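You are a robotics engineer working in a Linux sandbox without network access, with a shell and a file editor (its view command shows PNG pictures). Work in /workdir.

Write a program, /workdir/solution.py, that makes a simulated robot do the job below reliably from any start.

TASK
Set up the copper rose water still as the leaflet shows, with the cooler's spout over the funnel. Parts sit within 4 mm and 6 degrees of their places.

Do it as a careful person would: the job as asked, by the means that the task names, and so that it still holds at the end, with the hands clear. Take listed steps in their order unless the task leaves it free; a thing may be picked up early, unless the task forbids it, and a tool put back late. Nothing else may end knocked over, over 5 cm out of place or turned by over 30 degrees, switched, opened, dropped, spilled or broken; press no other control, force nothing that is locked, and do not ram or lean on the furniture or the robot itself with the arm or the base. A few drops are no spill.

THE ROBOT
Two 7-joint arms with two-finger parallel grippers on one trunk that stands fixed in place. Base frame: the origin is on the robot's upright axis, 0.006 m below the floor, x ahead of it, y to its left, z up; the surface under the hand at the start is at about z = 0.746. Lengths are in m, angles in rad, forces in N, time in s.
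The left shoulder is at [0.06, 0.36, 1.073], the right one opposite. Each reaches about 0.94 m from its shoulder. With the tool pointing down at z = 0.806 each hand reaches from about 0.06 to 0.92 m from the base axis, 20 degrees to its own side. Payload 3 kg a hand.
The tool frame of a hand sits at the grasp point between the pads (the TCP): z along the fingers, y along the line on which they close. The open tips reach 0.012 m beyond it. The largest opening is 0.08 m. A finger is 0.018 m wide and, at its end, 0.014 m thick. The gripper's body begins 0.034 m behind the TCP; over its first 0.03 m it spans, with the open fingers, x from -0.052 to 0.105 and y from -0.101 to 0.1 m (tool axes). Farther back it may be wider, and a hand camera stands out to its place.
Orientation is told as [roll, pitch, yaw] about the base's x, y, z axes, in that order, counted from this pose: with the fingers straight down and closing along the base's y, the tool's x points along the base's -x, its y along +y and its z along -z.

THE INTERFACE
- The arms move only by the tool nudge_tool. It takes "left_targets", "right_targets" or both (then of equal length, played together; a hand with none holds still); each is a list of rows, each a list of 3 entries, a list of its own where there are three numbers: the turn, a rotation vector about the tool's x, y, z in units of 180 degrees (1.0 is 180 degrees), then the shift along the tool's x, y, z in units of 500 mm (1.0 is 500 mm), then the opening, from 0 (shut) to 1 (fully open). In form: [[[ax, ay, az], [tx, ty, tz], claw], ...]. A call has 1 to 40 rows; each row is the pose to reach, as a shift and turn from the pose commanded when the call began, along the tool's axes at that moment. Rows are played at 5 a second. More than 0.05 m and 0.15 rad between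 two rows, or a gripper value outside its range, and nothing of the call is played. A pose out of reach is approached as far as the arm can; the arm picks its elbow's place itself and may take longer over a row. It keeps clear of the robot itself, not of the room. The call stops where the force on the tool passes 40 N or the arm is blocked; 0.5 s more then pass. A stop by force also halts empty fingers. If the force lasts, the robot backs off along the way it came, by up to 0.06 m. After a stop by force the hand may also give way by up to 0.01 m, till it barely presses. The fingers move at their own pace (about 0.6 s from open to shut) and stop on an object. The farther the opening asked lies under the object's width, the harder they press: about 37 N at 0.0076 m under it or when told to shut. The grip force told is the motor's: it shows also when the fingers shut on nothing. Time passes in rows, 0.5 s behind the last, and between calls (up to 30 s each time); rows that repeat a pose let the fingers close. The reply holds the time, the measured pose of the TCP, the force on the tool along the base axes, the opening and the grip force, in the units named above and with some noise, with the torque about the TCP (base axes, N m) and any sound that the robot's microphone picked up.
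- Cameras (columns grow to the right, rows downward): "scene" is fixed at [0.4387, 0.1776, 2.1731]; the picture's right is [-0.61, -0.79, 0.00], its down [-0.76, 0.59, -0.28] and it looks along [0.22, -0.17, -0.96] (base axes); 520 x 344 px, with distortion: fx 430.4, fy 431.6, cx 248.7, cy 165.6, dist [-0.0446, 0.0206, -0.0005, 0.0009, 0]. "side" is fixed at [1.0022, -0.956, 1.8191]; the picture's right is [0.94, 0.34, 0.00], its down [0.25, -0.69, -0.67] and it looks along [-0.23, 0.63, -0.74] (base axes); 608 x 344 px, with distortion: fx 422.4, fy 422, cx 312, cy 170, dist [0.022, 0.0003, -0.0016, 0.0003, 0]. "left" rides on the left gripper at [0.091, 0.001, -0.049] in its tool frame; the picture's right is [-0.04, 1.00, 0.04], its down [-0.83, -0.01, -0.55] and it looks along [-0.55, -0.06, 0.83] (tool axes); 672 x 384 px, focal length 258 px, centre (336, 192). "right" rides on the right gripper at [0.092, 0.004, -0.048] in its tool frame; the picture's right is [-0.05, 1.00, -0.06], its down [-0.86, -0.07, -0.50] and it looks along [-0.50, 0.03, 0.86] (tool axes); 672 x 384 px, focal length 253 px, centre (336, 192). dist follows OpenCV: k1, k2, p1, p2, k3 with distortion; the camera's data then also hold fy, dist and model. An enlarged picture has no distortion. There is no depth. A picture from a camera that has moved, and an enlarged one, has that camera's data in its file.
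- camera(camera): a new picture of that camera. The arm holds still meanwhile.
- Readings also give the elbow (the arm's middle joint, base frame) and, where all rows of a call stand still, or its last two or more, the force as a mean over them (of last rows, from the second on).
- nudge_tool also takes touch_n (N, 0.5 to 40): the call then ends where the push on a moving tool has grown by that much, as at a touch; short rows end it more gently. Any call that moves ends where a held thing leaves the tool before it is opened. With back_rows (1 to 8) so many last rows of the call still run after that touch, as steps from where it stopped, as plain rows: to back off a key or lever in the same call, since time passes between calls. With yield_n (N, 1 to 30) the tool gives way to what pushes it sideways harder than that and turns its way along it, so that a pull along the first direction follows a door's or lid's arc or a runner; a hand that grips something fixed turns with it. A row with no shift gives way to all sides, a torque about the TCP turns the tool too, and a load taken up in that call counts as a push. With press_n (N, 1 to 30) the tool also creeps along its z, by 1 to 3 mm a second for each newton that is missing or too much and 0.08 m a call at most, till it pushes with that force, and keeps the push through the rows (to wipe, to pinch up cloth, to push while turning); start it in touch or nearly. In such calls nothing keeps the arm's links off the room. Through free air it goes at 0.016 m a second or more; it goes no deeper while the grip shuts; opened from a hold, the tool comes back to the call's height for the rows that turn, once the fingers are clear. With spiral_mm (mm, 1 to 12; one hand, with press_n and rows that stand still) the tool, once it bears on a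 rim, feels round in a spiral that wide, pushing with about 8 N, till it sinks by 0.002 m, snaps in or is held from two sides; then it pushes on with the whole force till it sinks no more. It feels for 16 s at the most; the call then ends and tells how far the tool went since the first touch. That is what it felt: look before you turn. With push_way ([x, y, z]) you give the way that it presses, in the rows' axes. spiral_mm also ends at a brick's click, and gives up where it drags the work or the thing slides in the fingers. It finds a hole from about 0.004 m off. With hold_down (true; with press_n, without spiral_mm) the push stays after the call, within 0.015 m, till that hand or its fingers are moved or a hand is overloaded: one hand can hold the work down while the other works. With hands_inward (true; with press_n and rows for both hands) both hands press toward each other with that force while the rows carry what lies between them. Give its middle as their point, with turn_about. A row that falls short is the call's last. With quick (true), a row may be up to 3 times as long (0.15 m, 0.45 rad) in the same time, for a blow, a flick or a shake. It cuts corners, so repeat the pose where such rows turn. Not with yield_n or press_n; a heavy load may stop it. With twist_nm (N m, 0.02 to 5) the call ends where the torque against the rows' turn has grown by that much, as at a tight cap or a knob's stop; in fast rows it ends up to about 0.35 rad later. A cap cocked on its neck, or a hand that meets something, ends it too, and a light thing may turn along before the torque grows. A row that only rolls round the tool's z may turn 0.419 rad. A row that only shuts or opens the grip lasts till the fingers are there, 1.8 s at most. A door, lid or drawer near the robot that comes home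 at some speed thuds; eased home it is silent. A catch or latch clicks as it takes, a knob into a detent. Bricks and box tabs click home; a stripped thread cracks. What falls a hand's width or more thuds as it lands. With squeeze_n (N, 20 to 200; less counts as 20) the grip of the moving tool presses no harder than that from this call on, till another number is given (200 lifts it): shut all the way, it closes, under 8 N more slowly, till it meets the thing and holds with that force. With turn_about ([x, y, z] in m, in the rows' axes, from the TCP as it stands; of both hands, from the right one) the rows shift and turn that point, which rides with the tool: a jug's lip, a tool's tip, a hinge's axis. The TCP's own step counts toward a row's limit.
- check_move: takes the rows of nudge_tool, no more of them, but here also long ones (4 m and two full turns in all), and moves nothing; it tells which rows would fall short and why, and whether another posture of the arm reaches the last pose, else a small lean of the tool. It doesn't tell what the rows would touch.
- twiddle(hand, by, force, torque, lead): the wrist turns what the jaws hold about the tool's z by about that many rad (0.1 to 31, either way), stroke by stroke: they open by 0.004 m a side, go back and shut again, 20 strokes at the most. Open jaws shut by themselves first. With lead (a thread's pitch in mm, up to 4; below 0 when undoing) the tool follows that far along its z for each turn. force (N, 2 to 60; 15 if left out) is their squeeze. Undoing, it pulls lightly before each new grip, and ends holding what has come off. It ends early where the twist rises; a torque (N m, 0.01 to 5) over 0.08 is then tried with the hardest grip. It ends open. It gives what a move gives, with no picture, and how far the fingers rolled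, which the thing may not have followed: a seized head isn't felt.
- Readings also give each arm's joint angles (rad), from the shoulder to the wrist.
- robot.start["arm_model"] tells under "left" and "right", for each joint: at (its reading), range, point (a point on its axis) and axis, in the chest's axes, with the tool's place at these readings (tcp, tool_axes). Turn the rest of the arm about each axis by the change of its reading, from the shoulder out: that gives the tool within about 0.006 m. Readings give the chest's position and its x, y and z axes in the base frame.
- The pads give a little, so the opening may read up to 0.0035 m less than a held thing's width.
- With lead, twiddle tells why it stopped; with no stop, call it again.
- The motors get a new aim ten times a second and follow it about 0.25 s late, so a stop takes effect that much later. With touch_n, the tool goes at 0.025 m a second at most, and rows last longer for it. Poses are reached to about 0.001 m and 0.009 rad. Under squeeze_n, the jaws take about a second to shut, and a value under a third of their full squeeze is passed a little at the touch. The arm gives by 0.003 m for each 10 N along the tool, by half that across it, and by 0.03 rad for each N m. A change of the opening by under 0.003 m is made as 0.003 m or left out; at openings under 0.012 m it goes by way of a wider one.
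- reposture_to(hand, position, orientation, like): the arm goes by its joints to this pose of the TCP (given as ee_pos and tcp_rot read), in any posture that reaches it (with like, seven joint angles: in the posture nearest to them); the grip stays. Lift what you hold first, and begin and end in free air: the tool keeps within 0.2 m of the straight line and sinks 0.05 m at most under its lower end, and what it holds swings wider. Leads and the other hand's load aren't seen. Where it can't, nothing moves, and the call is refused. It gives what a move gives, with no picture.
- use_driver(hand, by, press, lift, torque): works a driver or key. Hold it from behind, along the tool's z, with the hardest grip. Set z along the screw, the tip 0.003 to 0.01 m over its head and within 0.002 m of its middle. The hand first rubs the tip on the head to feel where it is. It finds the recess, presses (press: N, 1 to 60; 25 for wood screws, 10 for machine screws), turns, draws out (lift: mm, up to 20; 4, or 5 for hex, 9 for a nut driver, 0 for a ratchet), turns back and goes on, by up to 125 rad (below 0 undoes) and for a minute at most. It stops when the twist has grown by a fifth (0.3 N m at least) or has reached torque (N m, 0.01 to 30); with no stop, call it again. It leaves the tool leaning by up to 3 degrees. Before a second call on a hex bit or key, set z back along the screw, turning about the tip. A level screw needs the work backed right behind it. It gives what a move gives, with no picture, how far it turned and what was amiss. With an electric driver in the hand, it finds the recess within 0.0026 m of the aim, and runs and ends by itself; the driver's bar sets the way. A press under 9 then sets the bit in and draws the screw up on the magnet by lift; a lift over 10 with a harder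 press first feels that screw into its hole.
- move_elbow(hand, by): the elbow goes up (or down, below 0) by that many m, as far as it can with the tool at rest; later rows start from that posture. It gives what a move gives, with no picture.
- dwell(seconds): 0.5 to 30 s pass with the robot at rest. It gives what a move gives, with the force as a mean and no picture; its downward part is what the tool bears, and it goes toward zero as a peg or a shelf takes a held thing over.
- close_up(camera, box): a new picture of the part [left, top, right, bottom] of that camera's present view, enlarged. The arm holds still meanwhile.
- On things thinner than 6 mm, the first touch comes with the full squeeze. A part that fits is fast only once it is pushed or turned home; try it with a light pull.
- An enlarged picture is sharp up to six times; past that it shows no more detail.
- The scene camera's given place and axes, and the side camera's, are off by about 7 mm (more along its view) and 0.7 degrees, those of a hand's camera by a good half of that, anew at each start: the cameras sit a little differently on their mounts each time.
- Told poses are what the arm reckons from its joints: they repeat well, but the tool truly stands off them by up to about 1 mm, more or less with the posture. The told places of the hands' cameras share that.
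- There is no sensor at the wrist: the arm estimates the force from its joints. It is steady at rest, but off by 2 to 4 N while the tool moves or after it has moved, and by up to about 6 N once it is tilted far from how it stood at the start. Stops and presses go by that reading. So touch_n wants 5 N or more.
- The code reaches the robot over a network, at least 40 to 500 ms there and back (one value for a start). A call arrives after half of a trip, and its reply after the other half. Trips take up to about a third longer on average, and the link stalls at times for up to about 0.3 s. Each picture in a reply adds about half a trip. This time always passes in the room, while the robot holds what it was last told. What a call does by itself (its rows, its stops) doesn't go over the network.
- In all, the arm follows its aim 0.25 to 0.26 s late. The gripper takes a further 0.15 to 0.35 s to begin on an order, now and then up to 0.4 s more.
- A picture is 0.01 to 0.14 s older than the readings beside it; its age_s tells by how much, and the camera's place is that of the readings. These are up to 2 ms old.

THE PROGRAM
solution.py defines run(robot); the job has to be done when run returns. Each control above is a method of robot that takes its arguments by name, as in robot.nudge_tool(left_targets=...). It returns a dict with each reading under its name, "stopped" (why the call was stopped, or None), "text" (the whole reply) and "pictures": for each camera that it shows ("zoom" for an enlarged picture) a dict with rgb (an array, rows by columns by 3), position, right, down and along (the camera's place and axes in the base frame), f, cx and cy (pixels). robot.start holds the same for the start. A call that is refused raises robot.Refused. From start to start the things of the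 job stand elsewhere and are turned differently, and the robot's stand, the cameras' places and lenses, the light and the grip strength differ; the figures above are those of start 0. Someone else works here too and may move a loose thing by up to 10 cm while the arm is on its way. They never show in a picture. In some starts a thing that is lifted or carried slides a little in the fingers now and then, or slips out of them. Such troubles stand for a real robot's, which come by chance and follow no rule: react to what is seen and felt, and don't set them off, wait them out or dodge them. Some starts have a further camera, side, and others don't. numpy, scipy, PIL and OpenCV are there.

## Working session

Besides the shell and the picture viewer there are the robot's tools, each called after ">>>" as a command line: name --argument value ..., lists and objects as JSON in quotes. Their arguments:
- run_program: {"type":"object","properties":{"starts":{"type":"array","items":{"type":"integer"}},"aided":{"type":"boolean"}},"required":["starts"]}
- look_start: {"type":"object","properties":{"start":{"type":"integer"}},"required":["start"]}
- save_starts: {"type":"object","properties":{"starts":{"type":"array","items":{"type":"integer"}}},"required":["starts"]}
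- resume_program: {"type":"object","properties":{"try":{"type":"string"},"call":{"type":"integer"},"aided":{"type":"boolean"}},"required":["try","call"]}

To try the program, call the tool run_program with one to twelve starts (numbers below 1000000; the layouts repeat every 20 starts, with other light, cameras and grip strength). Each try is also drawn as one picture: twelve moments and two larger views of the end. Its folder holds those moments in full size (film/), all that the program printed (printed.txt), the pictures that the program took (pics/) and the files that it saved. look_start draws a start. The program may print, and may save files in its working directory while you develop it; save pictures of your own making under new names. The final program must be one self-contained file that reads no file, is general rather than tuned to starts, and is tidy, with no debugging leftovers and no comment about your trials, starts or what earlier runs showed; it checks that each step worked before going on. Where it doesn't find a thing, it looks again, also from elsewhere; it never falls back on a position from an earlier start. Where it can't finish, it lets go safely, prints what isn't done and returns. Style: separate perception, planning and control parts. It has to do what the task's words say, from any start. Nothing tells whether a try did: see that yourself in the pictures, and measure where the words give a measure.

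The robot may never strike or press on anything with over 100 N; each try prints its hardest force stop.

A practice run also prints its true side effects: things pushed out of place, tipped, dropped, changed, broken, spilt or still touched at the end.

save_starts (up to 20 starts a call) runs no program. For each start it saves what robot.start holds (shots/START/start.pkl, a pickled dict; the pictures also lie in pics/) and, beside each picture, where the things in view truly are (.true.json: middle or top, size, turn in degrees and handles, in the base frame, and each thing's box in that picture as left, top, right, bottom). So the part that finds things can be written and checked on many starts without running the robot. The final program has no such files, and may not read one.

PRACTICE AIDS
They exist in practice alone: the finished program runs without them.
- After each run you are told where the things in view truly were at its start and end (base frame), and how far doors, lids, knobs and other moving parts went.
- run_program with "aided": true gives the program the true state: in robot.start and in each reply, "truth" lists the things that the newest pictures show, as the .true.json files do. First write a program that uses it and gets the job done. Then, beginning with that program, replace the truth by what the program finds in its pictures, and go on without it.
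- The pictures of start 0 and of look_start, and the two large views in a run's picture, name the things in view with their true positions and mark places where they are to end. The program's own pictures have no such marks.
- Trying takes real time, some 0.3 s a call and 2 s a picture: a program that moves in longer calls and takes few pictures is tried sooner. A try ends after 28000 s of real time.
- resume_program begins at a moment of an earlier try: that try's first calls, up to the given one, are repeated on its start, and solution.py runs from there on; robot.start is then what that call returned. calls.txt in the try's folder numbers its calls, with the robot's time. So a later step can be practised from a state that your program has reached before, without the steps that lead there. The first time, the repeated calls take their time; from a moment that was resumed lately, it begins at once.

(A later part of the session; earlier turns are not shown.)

View /workdir/pics/m.png

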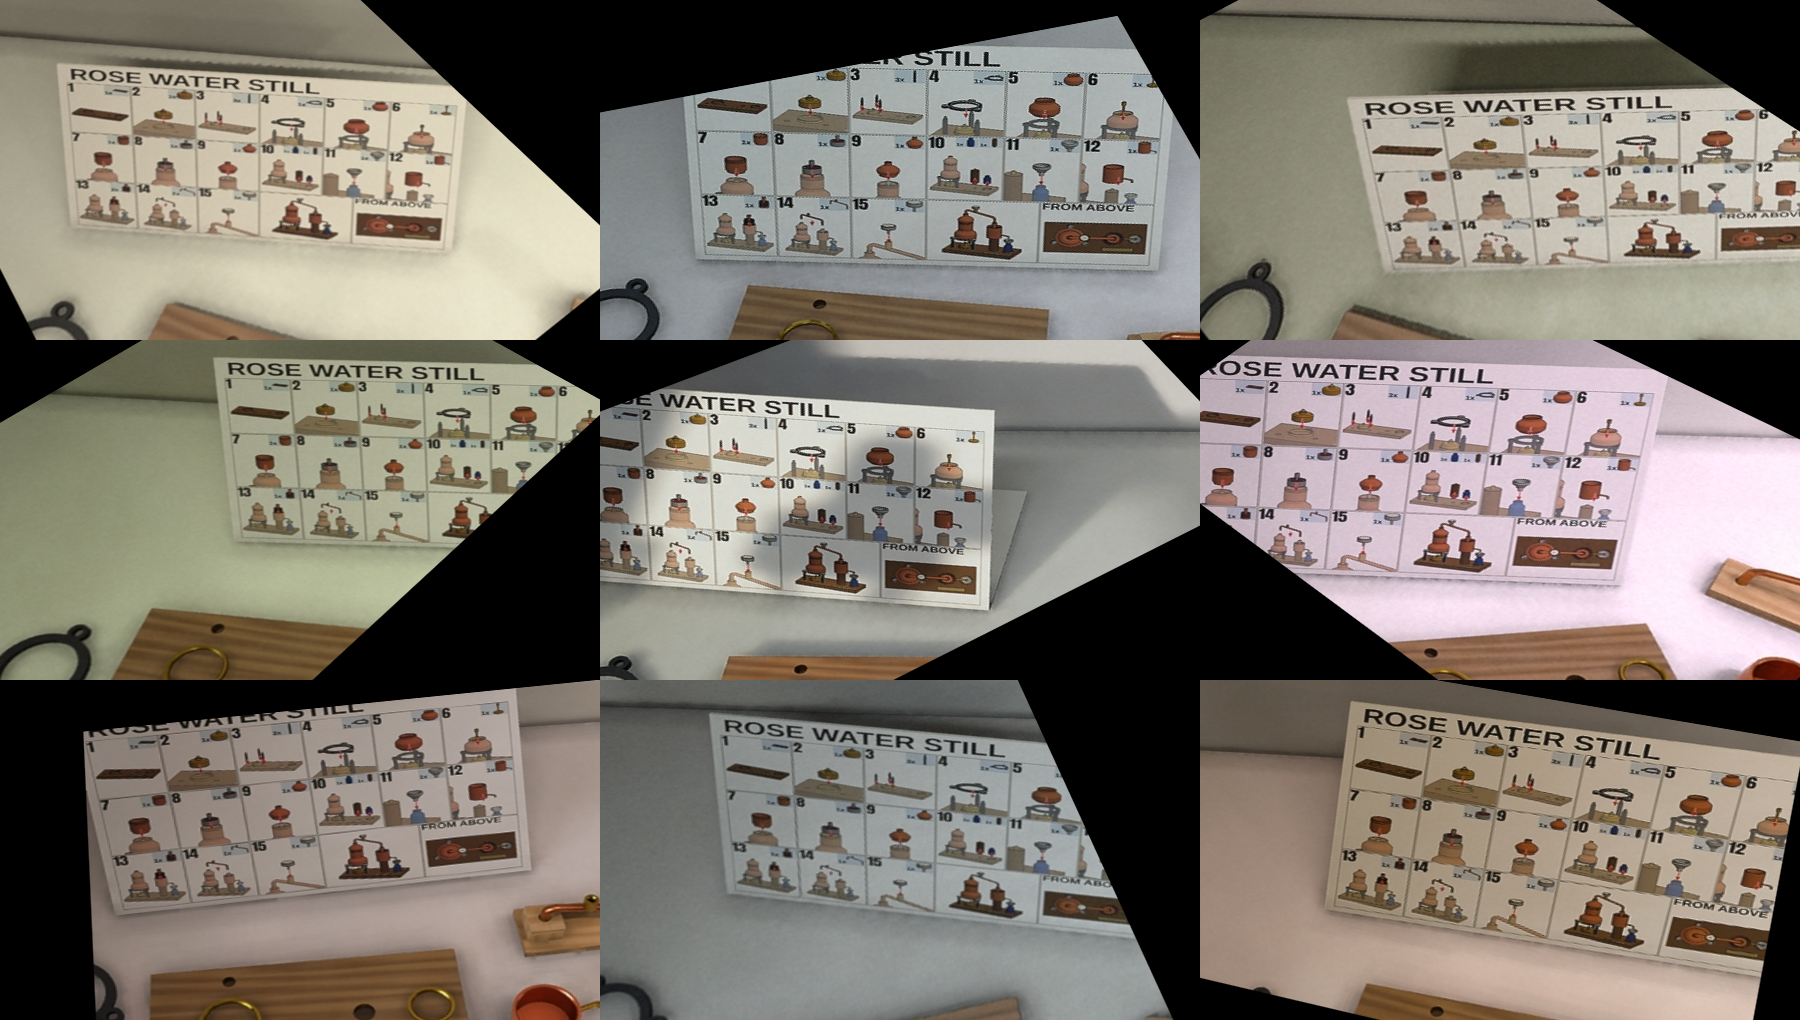

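```bash
cd /workdir && ls -la . src dev tools runs && cat src/00_head.py src/10_solids.py
```

```text
.:
total 44
drwxr-xr-x  9 agent agent 4096 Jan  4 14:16 .
drwxr-xr-x 22 root  root  4096 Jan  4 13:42 ..
drwxr-xr-x  3 agent agent 4096 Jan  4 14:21 dev
drwxr-xr-x  2 agent agent 4096 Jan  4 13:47 pics
drwxr-xr-x 17 agent agent 4096 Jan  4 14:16 runs
drwxr-xr-x 22 agent agent 4096 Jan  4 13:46 shots
-rw-r--r--  1 agent agent  857 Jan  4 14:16 solution.py
drwxr-xr-x  2 agent agent 4096 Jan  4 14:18 src
drwxr-xr-x  3 agent agent 4096 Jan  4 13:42 start0
drwxr-xr-x  2 agent agent 4096 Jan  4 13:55 tools

dev:
total 64
drwxr-xr-x 3 agent agent 4096 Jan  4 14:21 .
drwxr-xr-x 9 agent agent 4096 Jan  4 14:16 ..
-rw-r--r-- 1 agent agent  256 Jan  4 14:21 Mleft.npy
-rw-r--r-- 1 agent agent  256 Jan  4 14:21 Mright.npy
drwxr-xr-x 2 agent agent 4096 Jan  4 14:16 __pycache__
-rw-r--r-- 1 agent agent 4570 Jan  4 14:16 base.py
-rw-r--r-- 1 agent agent 1483 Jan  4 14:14 board.py
-rw-r--r-- 1 agent agent 7084 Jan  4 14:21 boards.pkl
-rw-r--r-- 1 agent agent 1839 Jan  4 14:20 cal2.py
-rw-r--r-- 1 agent agent 2284 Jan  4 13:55 calib.py
-rw-r--r-- 1 agent agent 3187 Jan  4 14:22 core.py
-rw-r--r-- 1 agent agent 5177 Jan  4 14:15 dims.py
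-rw-r--r-- 1 agent agent 2948 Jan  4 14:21 dims2.py

runs:
total 68
drwxr-xr-x 17 agent agent 4096 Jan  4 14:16 .
drwxr-xr-x  9 agent agent 4096 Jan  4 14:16 ..
drwxr-xr-x  4 agent agent 4096 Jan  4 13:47 002_start0
drwxr-xr-x  4 agent agent 4096 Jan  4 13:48 003_start0
drwxr-xr-x  4 agent agent 4096 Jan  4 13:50 004_start0
drwxr-xr-x  4 agent agent 4096 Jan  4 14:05 005_start0
drwxr-xr-x  4 agent agent 4096 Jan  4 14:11 006_start0
drwxr-xr-x  4 agent agent 4096 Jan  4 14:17 007_start0
drwxr-xr-x  4 agent agent 4096 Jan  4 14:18 007_start1
drwxr-xr-x  4 agent agent 4096 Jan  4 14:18 007_start2
drwxr-xr-x  4 agent agent 4096 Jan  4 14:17 007_start3
drwxr-xr-x  4 agent agent 4096 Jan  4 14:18 007_start4
drwxr-xr-x  4 agent agent 4096 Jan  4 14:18 007_start5
drwxr-xr-x  4 agent agent 4096 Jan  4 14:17 007_start6
drwxr-xr-x  4 agent agent 4096 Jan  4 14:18 007_start7
drwxr-xr-x  4 agent agent 4096 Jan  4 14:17 007_start8
drwxr-xr-x  4 agent agent 4096 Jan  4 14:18 007_start9

src:
total 36
drwxr-xr-x 2 agent agent 4096 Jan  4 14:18 .
drwxr-xr-x 9 agent agent 4096 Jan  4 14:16 ..
-rw-r--r-- 1 agent agent 1826 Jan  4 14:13 00_head.py
-rw-r--r-- 1 agent agent 8056 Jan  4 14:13 10_solids.py
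-rw-r--r-- 1 agent agent 3601 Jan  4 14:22 20_kit.py
-rw-r--r-- 1 agent agent 8861 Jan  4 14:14 30_fit.py

tools:
total 16
drwxr-xr-x 2 agent agent 4096 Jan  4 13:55 .
drwxr-xr-x 9 agent agent 4096 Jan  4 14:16 ..
-rw-r--r-- 1 agent agent  582 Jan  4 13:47 mont.py
-rw-r--r-- 1 agent agent  375 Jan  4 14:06 show.py
"""Builds the copper rose water still from its loose parts, in the leaflet's order.

The file has four parts: models of the things, perception, planning and control.
Lengths are in metres, except in the tables of dimensions, which are in millimetres.
A pose is a 4 x 4 matrix in the robot's base frame.
"""
import itertools
from dataclasses import dataclass, field, replace
from functools import cached_property

import cv2
import numpy as np
from scipy import ndimage
from scipy.spatial.transform import Rotation

MM = 0.001
DEG = np.pi / 180
UP = np.array([0.0, 0.0, 1.0])


def frame(origin=(0, 0, 0), yaw=0.0):
    """The upright pose at origin, turned by yaw."""
    pose = np.eye(4)
    pose[:2, :2] = [[np.cos(yaw), -np.sin(yaw)], [np.sin(yaw), np.cos(yaw)]]
    pose[:3, 3] = origin
    return pose


def displaced(pose, shift, turn=None):
    """The pose shifted, and turned about its own origin, along the base axes."""
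    pose = pose.copy()
    pose[:3, 3] += shift
    if turn is not None:
        pose[:3, :3] = Rotation.from_rotvec(turn).as_matrix() @ pose[:3, :3]
    return pose


def inverse(pose):
    return np.linalg.inv(pose)


def carry(pose, points):
    """Points given in a pose's frame, in the base frame."""
    return np.asarray(points) @ pose[:3, :3].T + pose[:3, 3]


def norm(vectors):
    return np.linalg.norm(vectors, axis=-1)


def unit(vectors):
    return vectors / (norm(vectors)[..., None] + 1e-12)


def wrap(angle, period=2 * np.pi):
    return (angle + period / 2) % period - period / 2


def yaw_of(pose):
    return np.arctan2(pose[1, 0], pose[0, 0])


def tilt_of(pose):
    return np.arccos(np.clip(pose[2, 2], -1, 1))


def grid(*axes):
    """All combinations of the axes' values, one a row."""
    return np.stack(np.meshgrid(*axes, indexing="ij"), -1).reshape(-1, len(axes))
# ======================================================================================
# Models: solids
# ======================================================================================
# Each solid tells the edges that it shows to an eye (points, directions, and whether
# an edge is an outline rather than a crease) and how far points lie outside it.


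def line_edge(start, end, step, outline):
    count = max(1, int(norm(end - start) / step + 0.37))
    share = (np.arange(count)[:, None] + 0.5) / count
    return (start + share * (end - start), np.tile(unit(end - start), (count, 1)),
            np.full(count, outline))


def circle_edge(centre, radius, step):
    count = max(10, int(2 * np.pi * radius / step))
    angle = (np.arange(count) + 0.5) * 2 * np.pi / count
    outward = np.stack([np.cos(angle), np.sin(angle), np.zeros(count)], 1)
    return centre + radius * outward, np.cross(UP, outward), outward


def joined(edges):
    return tuple(np.concatenate(column) for column in zip(*edges))


class Lathe:
    """A turned solid, given by its closed (radius, height) section, anticlockwise."""

    def __init__(self, section, at=(0, 0)):
        self.section = np.array(section, float) * MM
        self.at = np.array([*at, 0.0]) * MM
        radius = self.section[:, 0].max()
        self.low = self.at + [-radius, -radius, self.section[:, 1].min()]
        self.high = self.at + [radius, radius, self.section[:, 1].max()]

    def edges(self, eye, step):
        sides = unit(np.roll(self.section, -1, 0) - self.section)
        toward = eye - self.at
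        bearing, away = np.arctan2(toward[1], toward[0]), norm(toward[:2]) + 1e-9
        found = []
        for i, (radius, height) in enumerate(self.section):
            if radius == 0:
                continue
            points, along, outward = circle_edge(self.at + height * UP, radius, step)
            front = [np.sum((eye - points) * (dz * outward - dr * UP), 1) > 0
                     for dr, dz in (sides[i - 1], sides[i])]
            outline = front[0] != front[1]
            keep = outline | (front[0] & (sides[i - 1] @ sides[i] < 0.74))
            found.append((points[keep], along[keep], outline[keep]))
            dr, dz = sides[i]
            graze = (radius + dr / dz * (toward[2] - height)) / away if abs(dz) > 0.05 else 1
            if abs(graze) < 1:
                ends = self.section[[i, (i + 1) % len(sides)]]
                for angle in bearing + np.arccos(graze) * np.array([-1, 1]):
                    line = self.at + ends @ [[np.cos(angle), np.sin(angle), 0], UP]
                    found.append(line_edge(*line, step, True))
        return joined(found)

    @cached_property
    def _distance_table(self):
        cell, rim = 0.2 * MM, 15
        corners = (self.section - [0, self.low[2]]) / cell + [0, rim]
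        solid = np.zeros(corners.max(0).astype(int)[::-1] + rim, np.uint8)
        cv2.fillPoly(solid, [np.round(corners).astype(np.int32)], 1)
        table = ndimage.distance_transform_edt(1 - solid) - ndimage.distance_transform_edt(solid)
        return (table + solid) * cell, cell, rim

    def distance(self, points):
        table, cell, rim = self._distance_table
        column = np.hypot(points[..., 0] - self.at[0], points[..., 1] - self.at[1]) / cell
        row = (points[..., 2] - self.low[2]) / cell + rim
        return table[np.clip(row + 0.5, 0, table.shape[0] - 1).astype(int),
                     np.minimum(column + 0.5, table.shape[1] - 1).astype(int)]


class Block:
    """A wooden block with round holes (x, y, radius) in its top."""

    def __init__(self, low, high, holes=()):
        self.low, self.high = np.array(low, float) * MM, np.array(high, float) * MM
        self.holes = np.array(holes, float) * MM

    def edges(self, eye, step):
        bounds = np.array([self.low, self.high])
        front = np.array([eye < self.low, eye > self.high])
        found = []
        for axis, i, j in itertools.product(range(3), (0, 1), (0, 1)):
            u, v = (axis + 1) % 3, (axis + 2) % 3
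            if front[i, u] or front[j, v]:
                line = bounds.copy()
                line[:, u], line[:, v] = bounds[i, u], bounds[j, v]
                found.append(line_edge(*line, step, front[i, u] != front[j, v]))
        for x, y, radius in self.holes:
            points, along, _ = circle_edge(np.array([x, y, self.high[2]]), radius, step)
            found.append((points, along, np.ones(len(points), bool)))
        return joined(found)

    def distance(self, points):
        return np.maximum(self.low - points, points - self.high).max(-1)


class Tube:
    """A round tube along a path of (x, z) points."""

    def __init__(self, path, radius):
        self.path = np.insert(np.array(path, float), 1, 0, axis=1) * MM
        self.radius = radius * MM
        self.low = self.path.min(0) - self.radius * (1 - UP)
        self.high = self.path.max(0) + self.radius

    def edges(self, eye, step):
        found = []
        for start, end in zip(self.path, self.path[1:]):
            aside = self.radius * unit(np.cross(end - start, eye - start))
            found += [line_edge(start + s, end + s, step, True) for s in (aside, -aside)]
        return joined(found)

    def distance(self, points):
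        gaps = []
        for start, run in zip(self.path, np.diff(self.path, axis=0)):
            share = np.clip((points - start) @ run / (run @ run), 0, 1)
            gaps.append(norm(points - start - share[..., None] * run))
        return np.min(gaps, 0) - self.radius


class Shape:
    """Solids that belong together. The origin is on the upright axis, at the foot."""

    def __init__(self, *solids):
        self.solids = solids
        self.low = np.min([solid.low for solid in solids], 0)
        self.high = np.max([solid.high for solid in solids], 0)

    def edges(self, eye, step):
        return joined(solid.edges(eye, step) for solid in self.solids)

    def hides(self, points, eye):
        """Which of the points the shape hides from the eye."""
        hidden = np.zeros(len(points), bool)
        ray = unit(eye - points) + 1e-12
        for solid in self.solids:
            cuts = np.array([(solid.low - points) / ray, (solid.high - points) / ray])
            enter, leave = np.maximum(cuts.min(0).max(1), 0), cuts.max(0).min(1)
            test = np.flatnonzero((leave > enter + 0.3 * MM) & ~hidden)
            depth = enter[test, None] + (leave - enter)[test, None] * np.linspace(0, 1, 48) ** 1.4
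            walk = points[test, None] + depth[..., None] * ray[test, None]
            hidden[test] = (solid.distance(walk) < -0.3 * MM).any(1)
        return hidden

    @cached_property
    def filling(self):
        """Points spread evenly through the shape."""
        points = grid(*(np.arange(a + MM, b, 2 * MM) for a, b in zip(self.low, self.high)))
        return points[np.min([solid.distance(points) for solid in self.solids], 0) <= 0]


@dataclass(frozen=True, eq=False)
class Body:
    """A shape at a pose and a scale."""
    shape: Shape
    pose: np.ndarray
    scale: float = 1.0

    def at(self, pose):
        return replace(self, pose=pose)

    def outer(self, points):
        return carry(self.pose, np.asarray(points) * self.scale)

    def inner(self, points):
        return (points - self.pose[:3, 3]) @ self.pose[:3, :3] / self.scale

    @property
    def origin(self):
        return self.pose[:3, 3]

    @property
    def corners(self):
        return self.outer(grid(*zip(self.shape.low, self.shape.high)))

    @property
    def middle(self):
        return self.outer((self.shape.low + self.shape.high) / 2)

    def visible_edges(self, eye, step, others=()):
        """The edges that an eye sees past the other bodies, in the shape's frame."""
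        edges = self.shape.edges(self.inner(eye), step)
        for body in (self, *others):
            hidden = body.shape.hides(body.inner(self.outer(edges[0])), body.inner(eye))
            edges = tuple(column[~hidden] for column in edges)
        return edges
```

```bash
cd /workdir && cat src/20_kit.py src/30_fit.py
```

```text
# ======================================================================================
# Models: the kit. All of it shares one scale, which is measured on the board.
# ======================================================================================

LEG_PLACES = [(52 * np.cos(a * DEG), 52 * np.sin(a * DEG)) for a in (90, 210, 330)]
PILLAR_X, PHIAL_X, SOCKET_X = 125, 188, 43.6

BOARD = Shape(
    Block((-75, -70, -22), (220, 70, 0), [(*p, 6) for p in LEG_PLACES] + [(PILLAR_X, 0, 10.1)]),
    Lathe([(24.8, 0), (28.7, 0), (28.7, 7), (26.2, 7), (24.8, 5.6)]),
    Lathe([(17.8, 0), (21.7, 0), (21.7, 7), (19.2, 7), (17.8, 5.6)], (PHIAL_X, 0)))
BURNER = Shape(Lathe([(0, 0), (22, 0), (24, 2), (24, 20), (20, 24), (8, 24), (8, 32), (7, 33),
                      (3, 33), (3, 39.5), (0, 39.5)]))
LEG = Shape(Lathe([(0, 0), (4.7, 0), (5.9, 1.2), (5.9, 82), (4, 82), (4, 90), (2, 94), (0, 94)]))
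RING = Shape(Lathe([(35.7, 0), (45.5, 0), (45.5, 9.6), (36.8, 9.6), (35.7, 8.5)]),
             *(Lathe([(4.7, 0), (10, 0), (10, 9.6), (5.9, 9.6), (4.7, 8.4)], place)
               for place in LEG_PLACES))
BOILER = Shape(Lathe([(0, 0), (31, 0), (35, 4), (35, 12), (42, 12), (44.7, 17.3), (44.7, 40),
                      (29.2, 59), (29.2, 71.8), (27, 71.8), (25.5, 70.3), (25.5, 59), (40, 40),
                      (40, 14), (0, 14)]))
PLATE = Shape(Lathe([(0, 0), (21.8, 0), (23.8, 2), (23.8, 10), (2.9, 10), (2.9, 56), (6.4, 56),
                     (6.4, 70), (4.4, 72), (0, 72)]))
COLUMN = Shape(Lathe([(19.6, 0), (23.3, 0), (24.8, 1.5), (24.8, 12), (29.3, 12), (29.3, 62),
                      (26.6, 62), (25.3, 60.7), (25.3, 21.2), (19.6, 21.2)]))
PETALS = Shape(Lathe([(0, 0), (22.2, 0), (24.2, 2), (24.2, 25), (22.7, 25), (22.7, 21.4),
                      (3, 21.4), (3, 38), (6.5, 38), (6.5, 52), (4.5, 54), (0, 54)]))
DOME = Shape(Lathe([(20.7, 0), (23.3, 0), (24.8, 1.5), (24.8, 12), (28.8, 12), (32.4, 25),
                    (30.2, 31.7), (10, 50), (10, 64), (7.4, 64), (5.4, 62), (5.4, 50), (0, 50),
                    (0, 42), (20.7, 31)]))
PILLAR = Shape(Lathe([(0, 0), (8, 0), (10, 2), (10, 16), (19.9, 16), (19.9, 111), (18.9, 112),
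                      (5, 112), (5, 120.5), (3.5, 122), (0, 122)]))
PHIAL = Shape(Lathe([(0, 0), (14.8, 0), (16.8, 2), (16.8, 43), (10, 52.5), (10, 62), (6.1, 62),
                     (6.1, 42), (0, 42)]))
FUNNEL = Shape(Lathe([(0, 0), (3.5, 0), (5, 1.5), (5, 13), (9, 13), (9, 16), (18.8, 28),
                      (18.8, 36), (15.7, 36), (5.4, 17), (0, 17)]))
COOLER = Shape(Lathe([(0, 0), (29.7, 0), (30.7, 1), (30.7, 75), (28, 75), (26.7, 73.7), (26.7, 14),
                      (0, 14)]),
               Tube([(29, 20.5), (59.5, 17.1), (62.6, 13.6), (62.6, 5)], 2.9))
COIL = Shape(Lathe([(0, 0), (24.2, 0), (25.4, 3), (25.4, 47), (22.8, 49.1), (20.2, 47), (20.2, 2),
                    (7, 2), (7, 71), (10, 71), (10, 85), (7.4, 85), (5.4, 83), (5.4, 71), (0, 71)]))
THERMOMETER = Shape(Lathe([(0, 0), (1.4, 0), (2.4, 1), (2.4, 19), (13.8, 19), (14.7, 19.9),
                           (14.7, 29.2), (13.8, 30.1), (0, 30.1)]))
PIPE = Shape(Lathe([(0, 73), (6.9, 73), (6.9, 99), (4.4, 99), (2.9, 97.5), (2.9, 80), (0, 80)],
                   (SOCKET_X, 0)),
             Tube([(0, 41), (0, 74.5), (3.5, 80.5), (10.8, 82.6), (117.3, 48.7), (123.1, 42.8),
                   (PILLAR_X, 37), (PILLAR_X, 1)], 4.7))

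LEG_RACK = Shape(Block((-65, -25, 0), (65, 25, 25)))
SMALL_PARTS_RACK = Shape(Block((-100, -30, 0), (100, 30, 23.5)))
PIPE_RACK = Shape(Block((-22.5, -30, -4), (147.5, 30, 14)), Block((-17, -17, 14), (17, 17, 54)))
# ======================================================================================
# Perception: pictures, and fitting models to their edges
# ======================================================================================


class View:
    """A picture with its camera's pose (x right, y down, z ahead)."""
    DIRECTIONS = 12
    BLACK = 40
    TONES = np.array([[1 / 3, 1.5, 0.5], [1 / 3, -1.5, 0.5], [1 / 3, 0, -1]], np.float32)

    def __init__(self, picture, mount=np.eye(4), screens=()):
        axes = np.stack([picture["right"], picture["down"], picture["along"]], 1)
        self.told = frame(picture["position"])
        self.told[:3, :3] = Rotation.from_matrix(axes).as_matrix()
        self.pose = self.told @ mount
        self.rgb = np.ascontiguousarray(picture["rgb"], np.uint8)
        self.size = np.array(self.rgb.shape[1::-1])
        self.focal = picture["f"]
        self.centre = np.array([picture["cx"], picture["cy"]]) - 0.5
        self.screens = tuple(screens)
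        self._responses = {}

    @property
    def eye(self):
        return self.pose[:3, 3]

    def project(self, points, pose=None):
        pose = self.pose if pose is None else pose
        local = (points - pose[:3, 3]) @ pose[:3, :3]
        return self.centre + self.focal * local[..., :2] / np.maximum(local[..., 2:], 1e-3)

    def shows(self, pixels, margin=2):
        return np.all((pixels >= margin) & (pixels <= self.size - 1 - margin), -1)

    def pixel_size(self, point):
        """How long a pixel is at the point's depth."""
        return max((point - self.eye) @ self.pose[:3, 2], 0.03) / self.focal

    @cached_property
    def smooth(self):
        return cv2.GaussianBlur(self.rgb.astype(np.float32), (0, 0), 0.7) + self.BLACK

    def response(self, slack):
        """For each direction, how clearly an edge passes within slack pixels (0 to 1)."""
        if slack not in self._responses:
            tones = cv2.GaussianBlur(np.log(self.smooth) @ self.TONES, (0, 0), 0.3 + 0.3 * slack)
            dx, dy = (cv2.Sobel(tones, -1, *order, scale=1 / 8) for order in ((1, 0), (0, 1)))
            cos, sin = (dx * dx - dy * dy).sum(2), (2 * dx * dy).sum(2)
            power = np.hypot(cos, sin) + 1e-12
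            clarity = power / (power + (0.04 / (1 + 0.25 * slack)) ** 2)
            spread = cv2.getStructuringElement(cv2.MORPH_ELLIPSE, (2 * slack + 1,) * 2)
            maps = []
            for angle in np.arange(self.DIRECTIONS, dtype=np.float32) * 2 * np.pi / self.DIRECTIONS:
                agree = np.maximum(cos * np.cos(angle) + sin * np.sin(angle), 0) / power
                maps.append(cv2.GaussianBlur(cv2.dilate(clarity * agree ** 4, spread),
                                             (0, 0), 0.3 + 0.5 * slack))
            self._responses[slack] = np.array(maps, np.float16)
        return self._responses[slack]

    def trace(self, body, step, others=()):
        """A body's visible edges: points of its shape, pixels, normals and outline flags."""
        points, along, outline = body.visible_edges(self.eye, step, (*self.screens, *others))
        pixels = self.project(body.outer(points))
        run = self.project(body.outer(points + 0.1 * MM * along)) - pixels
        return points, pixels, unit(run[:, ::-1] * [1, -1]), outline


class EdgeMatch:
    """A body's edge points in one view, each with the picture's edges that pass near it."""

    def __init__(self, view, body, reach, others=()):
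        self.view, self.pixel = view, view.pixel_size(body.middle)
        span = int(reach / self.pixel) + 4
        traced = view.trace(body, np.clip(5 * self.pixel, MM, 4 * MM), others)
        keep = view.shows(traced[1], 4)
        self.points, self.pixels, self.normals, self.outline = (c[keep] for c in traced)
        self.offsets = self.strengths = np.zeros((0, 1))
        if keep.any():
            self._find_edges(span)

    def _find_edges(self, span):
        steps = np.arange(-span - 2, span + 3)
        across = self.pixels[:, None] + steps[:, None] * self.normals[:, None]
        beside = self.normals[:, None, ::-1] * [1, -1]
        profile = np.mean([cv2.remap(self.view.smooth, (across + k * beside).astype(np.float32),
                                     None, cv2.INTER_LINEAR, borderMode=cv2.BORDER_REPLICATE)
                           for k in (-2, -1, 0, 1, 2)], 0)
        rise, level = (profile[:, 2:] - profile[:, :-2]) / 2, profile[:, 2:-2]
        before, here, after = (norm(slope / level @ View.TONES)
                               for slope in (rise[:, :-2], rise[:, 1:-1], rise[:, 2:]))
        peaks = np.where((here > before) & (here >= after) & (here > 0.010), here, 0)
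        place = steps[2:-2] + 0.5 * (before - after) / np.minimum(before - 2 * here + after, -1e-9)
        best = np.argsort(-peaks, 1)[:, :6]
        peaks = np.take_along_axis(peaks, best, 1)
        self.strengths = peaks ** 2 / (peaks ** 2 + 0.022 ** 2)
        self.offsets = np.where(peaks > 0, np.take_along_axis(place, best, 1), 1e3)

    def shift(self, body, camera=None):
        """How far each point has moved along its normal, in pixels."""
        moved = self.view.project(body.outer(self.points), camera) - self.pixels
        return np.sum(moved * self.normals, 1)

    def nearest(self, shift, tolerance):
        """For each point, the way to its likeliest edge in pixels, and the trust in it."""
        gaps = self.offsets - shift[:, None]
        trust = self.strengths * np.exp(-0.5 * (gaps / max(tolerance / self.pixel, 0.9)) ** 2)
        rows, best = np.arange(len(gaps)), trust.argmax(1)
        return gaps[rows, best], trust[rows, best]


def fit_edges(views, model, spread, reach, others=()):
    """Finds the parameters with which a model's edges lie on those of the pictures.

    model(parameters, view) gives a body and the camera's pose; spread tells how far each
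    parameter may be from zero. Returns the parameters, their standard errors, and the
    share of the outline that was found.
    """
    spread = np.asarray(spread, float)
    free = np.diag(spread)[spread > 0]
    values, normal, found = np.zeros(len(free)), np.eye(len(free)), []
    for tolerance in np.geomspace(max(reach / 2, 0.4 * MM), 0.25 * MM, 4):
        matches = [EdgeMatch(view, _as_seen(view, *model(values @ free, view)), 3 * tolerance,
                             others) for view in views]
        for _ in range(6):
            normal, pull, found = np.eye(len(free)), -values, []
            for match in matches:
                shifts = [match.shift(*model((values + nudge) @ free, match.view))
                          for nudge in (0, *0.01 * np.eye(len(free)))]
                slopes = (np.array(shifts[1:]) - shifts[0]) / 0.01
                gaps, trust = match.nearest(shifts[0], tolerance)
                weight = trust * np.where(match.outline, 1, 0.4)
                weight /= max(tolerance / match.pixel, 1.0) ** 2 * 4
                normal += (slopes * weight) @ slopes.T
                pull = pull + slopes @ (weight * gaps)
                found.append(match.nearest(shifts[0], 0.5 * MM)[1][match.outline])
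            values = values + np.linalg.solve(normal, pull)
    found = np.concatenate(found)
    errors = np.sqrt(np.diag(np.linalg.inv(normal))) @ free
    return values @ free, errors, found.sum() / max(len(found), 20)


def _as_seen(view, body, camera):
    """The body that looks in the view as the given one would look from the given camera."""
    return body.at(view.pose @ inverse(camera) @ body.pose)


def fit_body(views, body, shift, turn, reach=2 * MM, others=(), pivot=None):
    """Refines a body's pose; shift and turn tell how far off it may be along a pivot's axes.

    Returns the body and the share of its outline that was found.
    """
    pivot = frame(body.origin) if pivot is None else pivot
    local = inverse(pivot) @ body.pose

    def model(values, view):
        return body.at(pivot @ displaced(np.eye(4), values[:3], values[3:]) @ local), view.pose

    values, _, quality = fit_edges(views, model, [*shift, *turn], reach, others)
    return model(values, views[0])[0], quality


def fit_mount(views, board):
    """Finds how a hand's camera truly sits, from views of the board at several angles.

    Returns the correction to the told camera pose, the board and the share of edges found.
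    """
    def unpack(values):
        pose = displaced(board.pose, values[:3], values[3] * UP)
        return (displaced(np.eye(4), values[5:8], values[8:]),
                Body(board.shape, pose, board.scale + values[4]))

    def model(values, view):
        mount, body = unpack(values)
        return body, view.told @ mount

    spread = [0.01, 0.01, 0.01, 0.05, 0.03] + [0.004] * 3 + [0.006] * 3
    values, _, quality = fit_edges(views, model, spread, 10 * MM)
    return *unpack(values), quality
```

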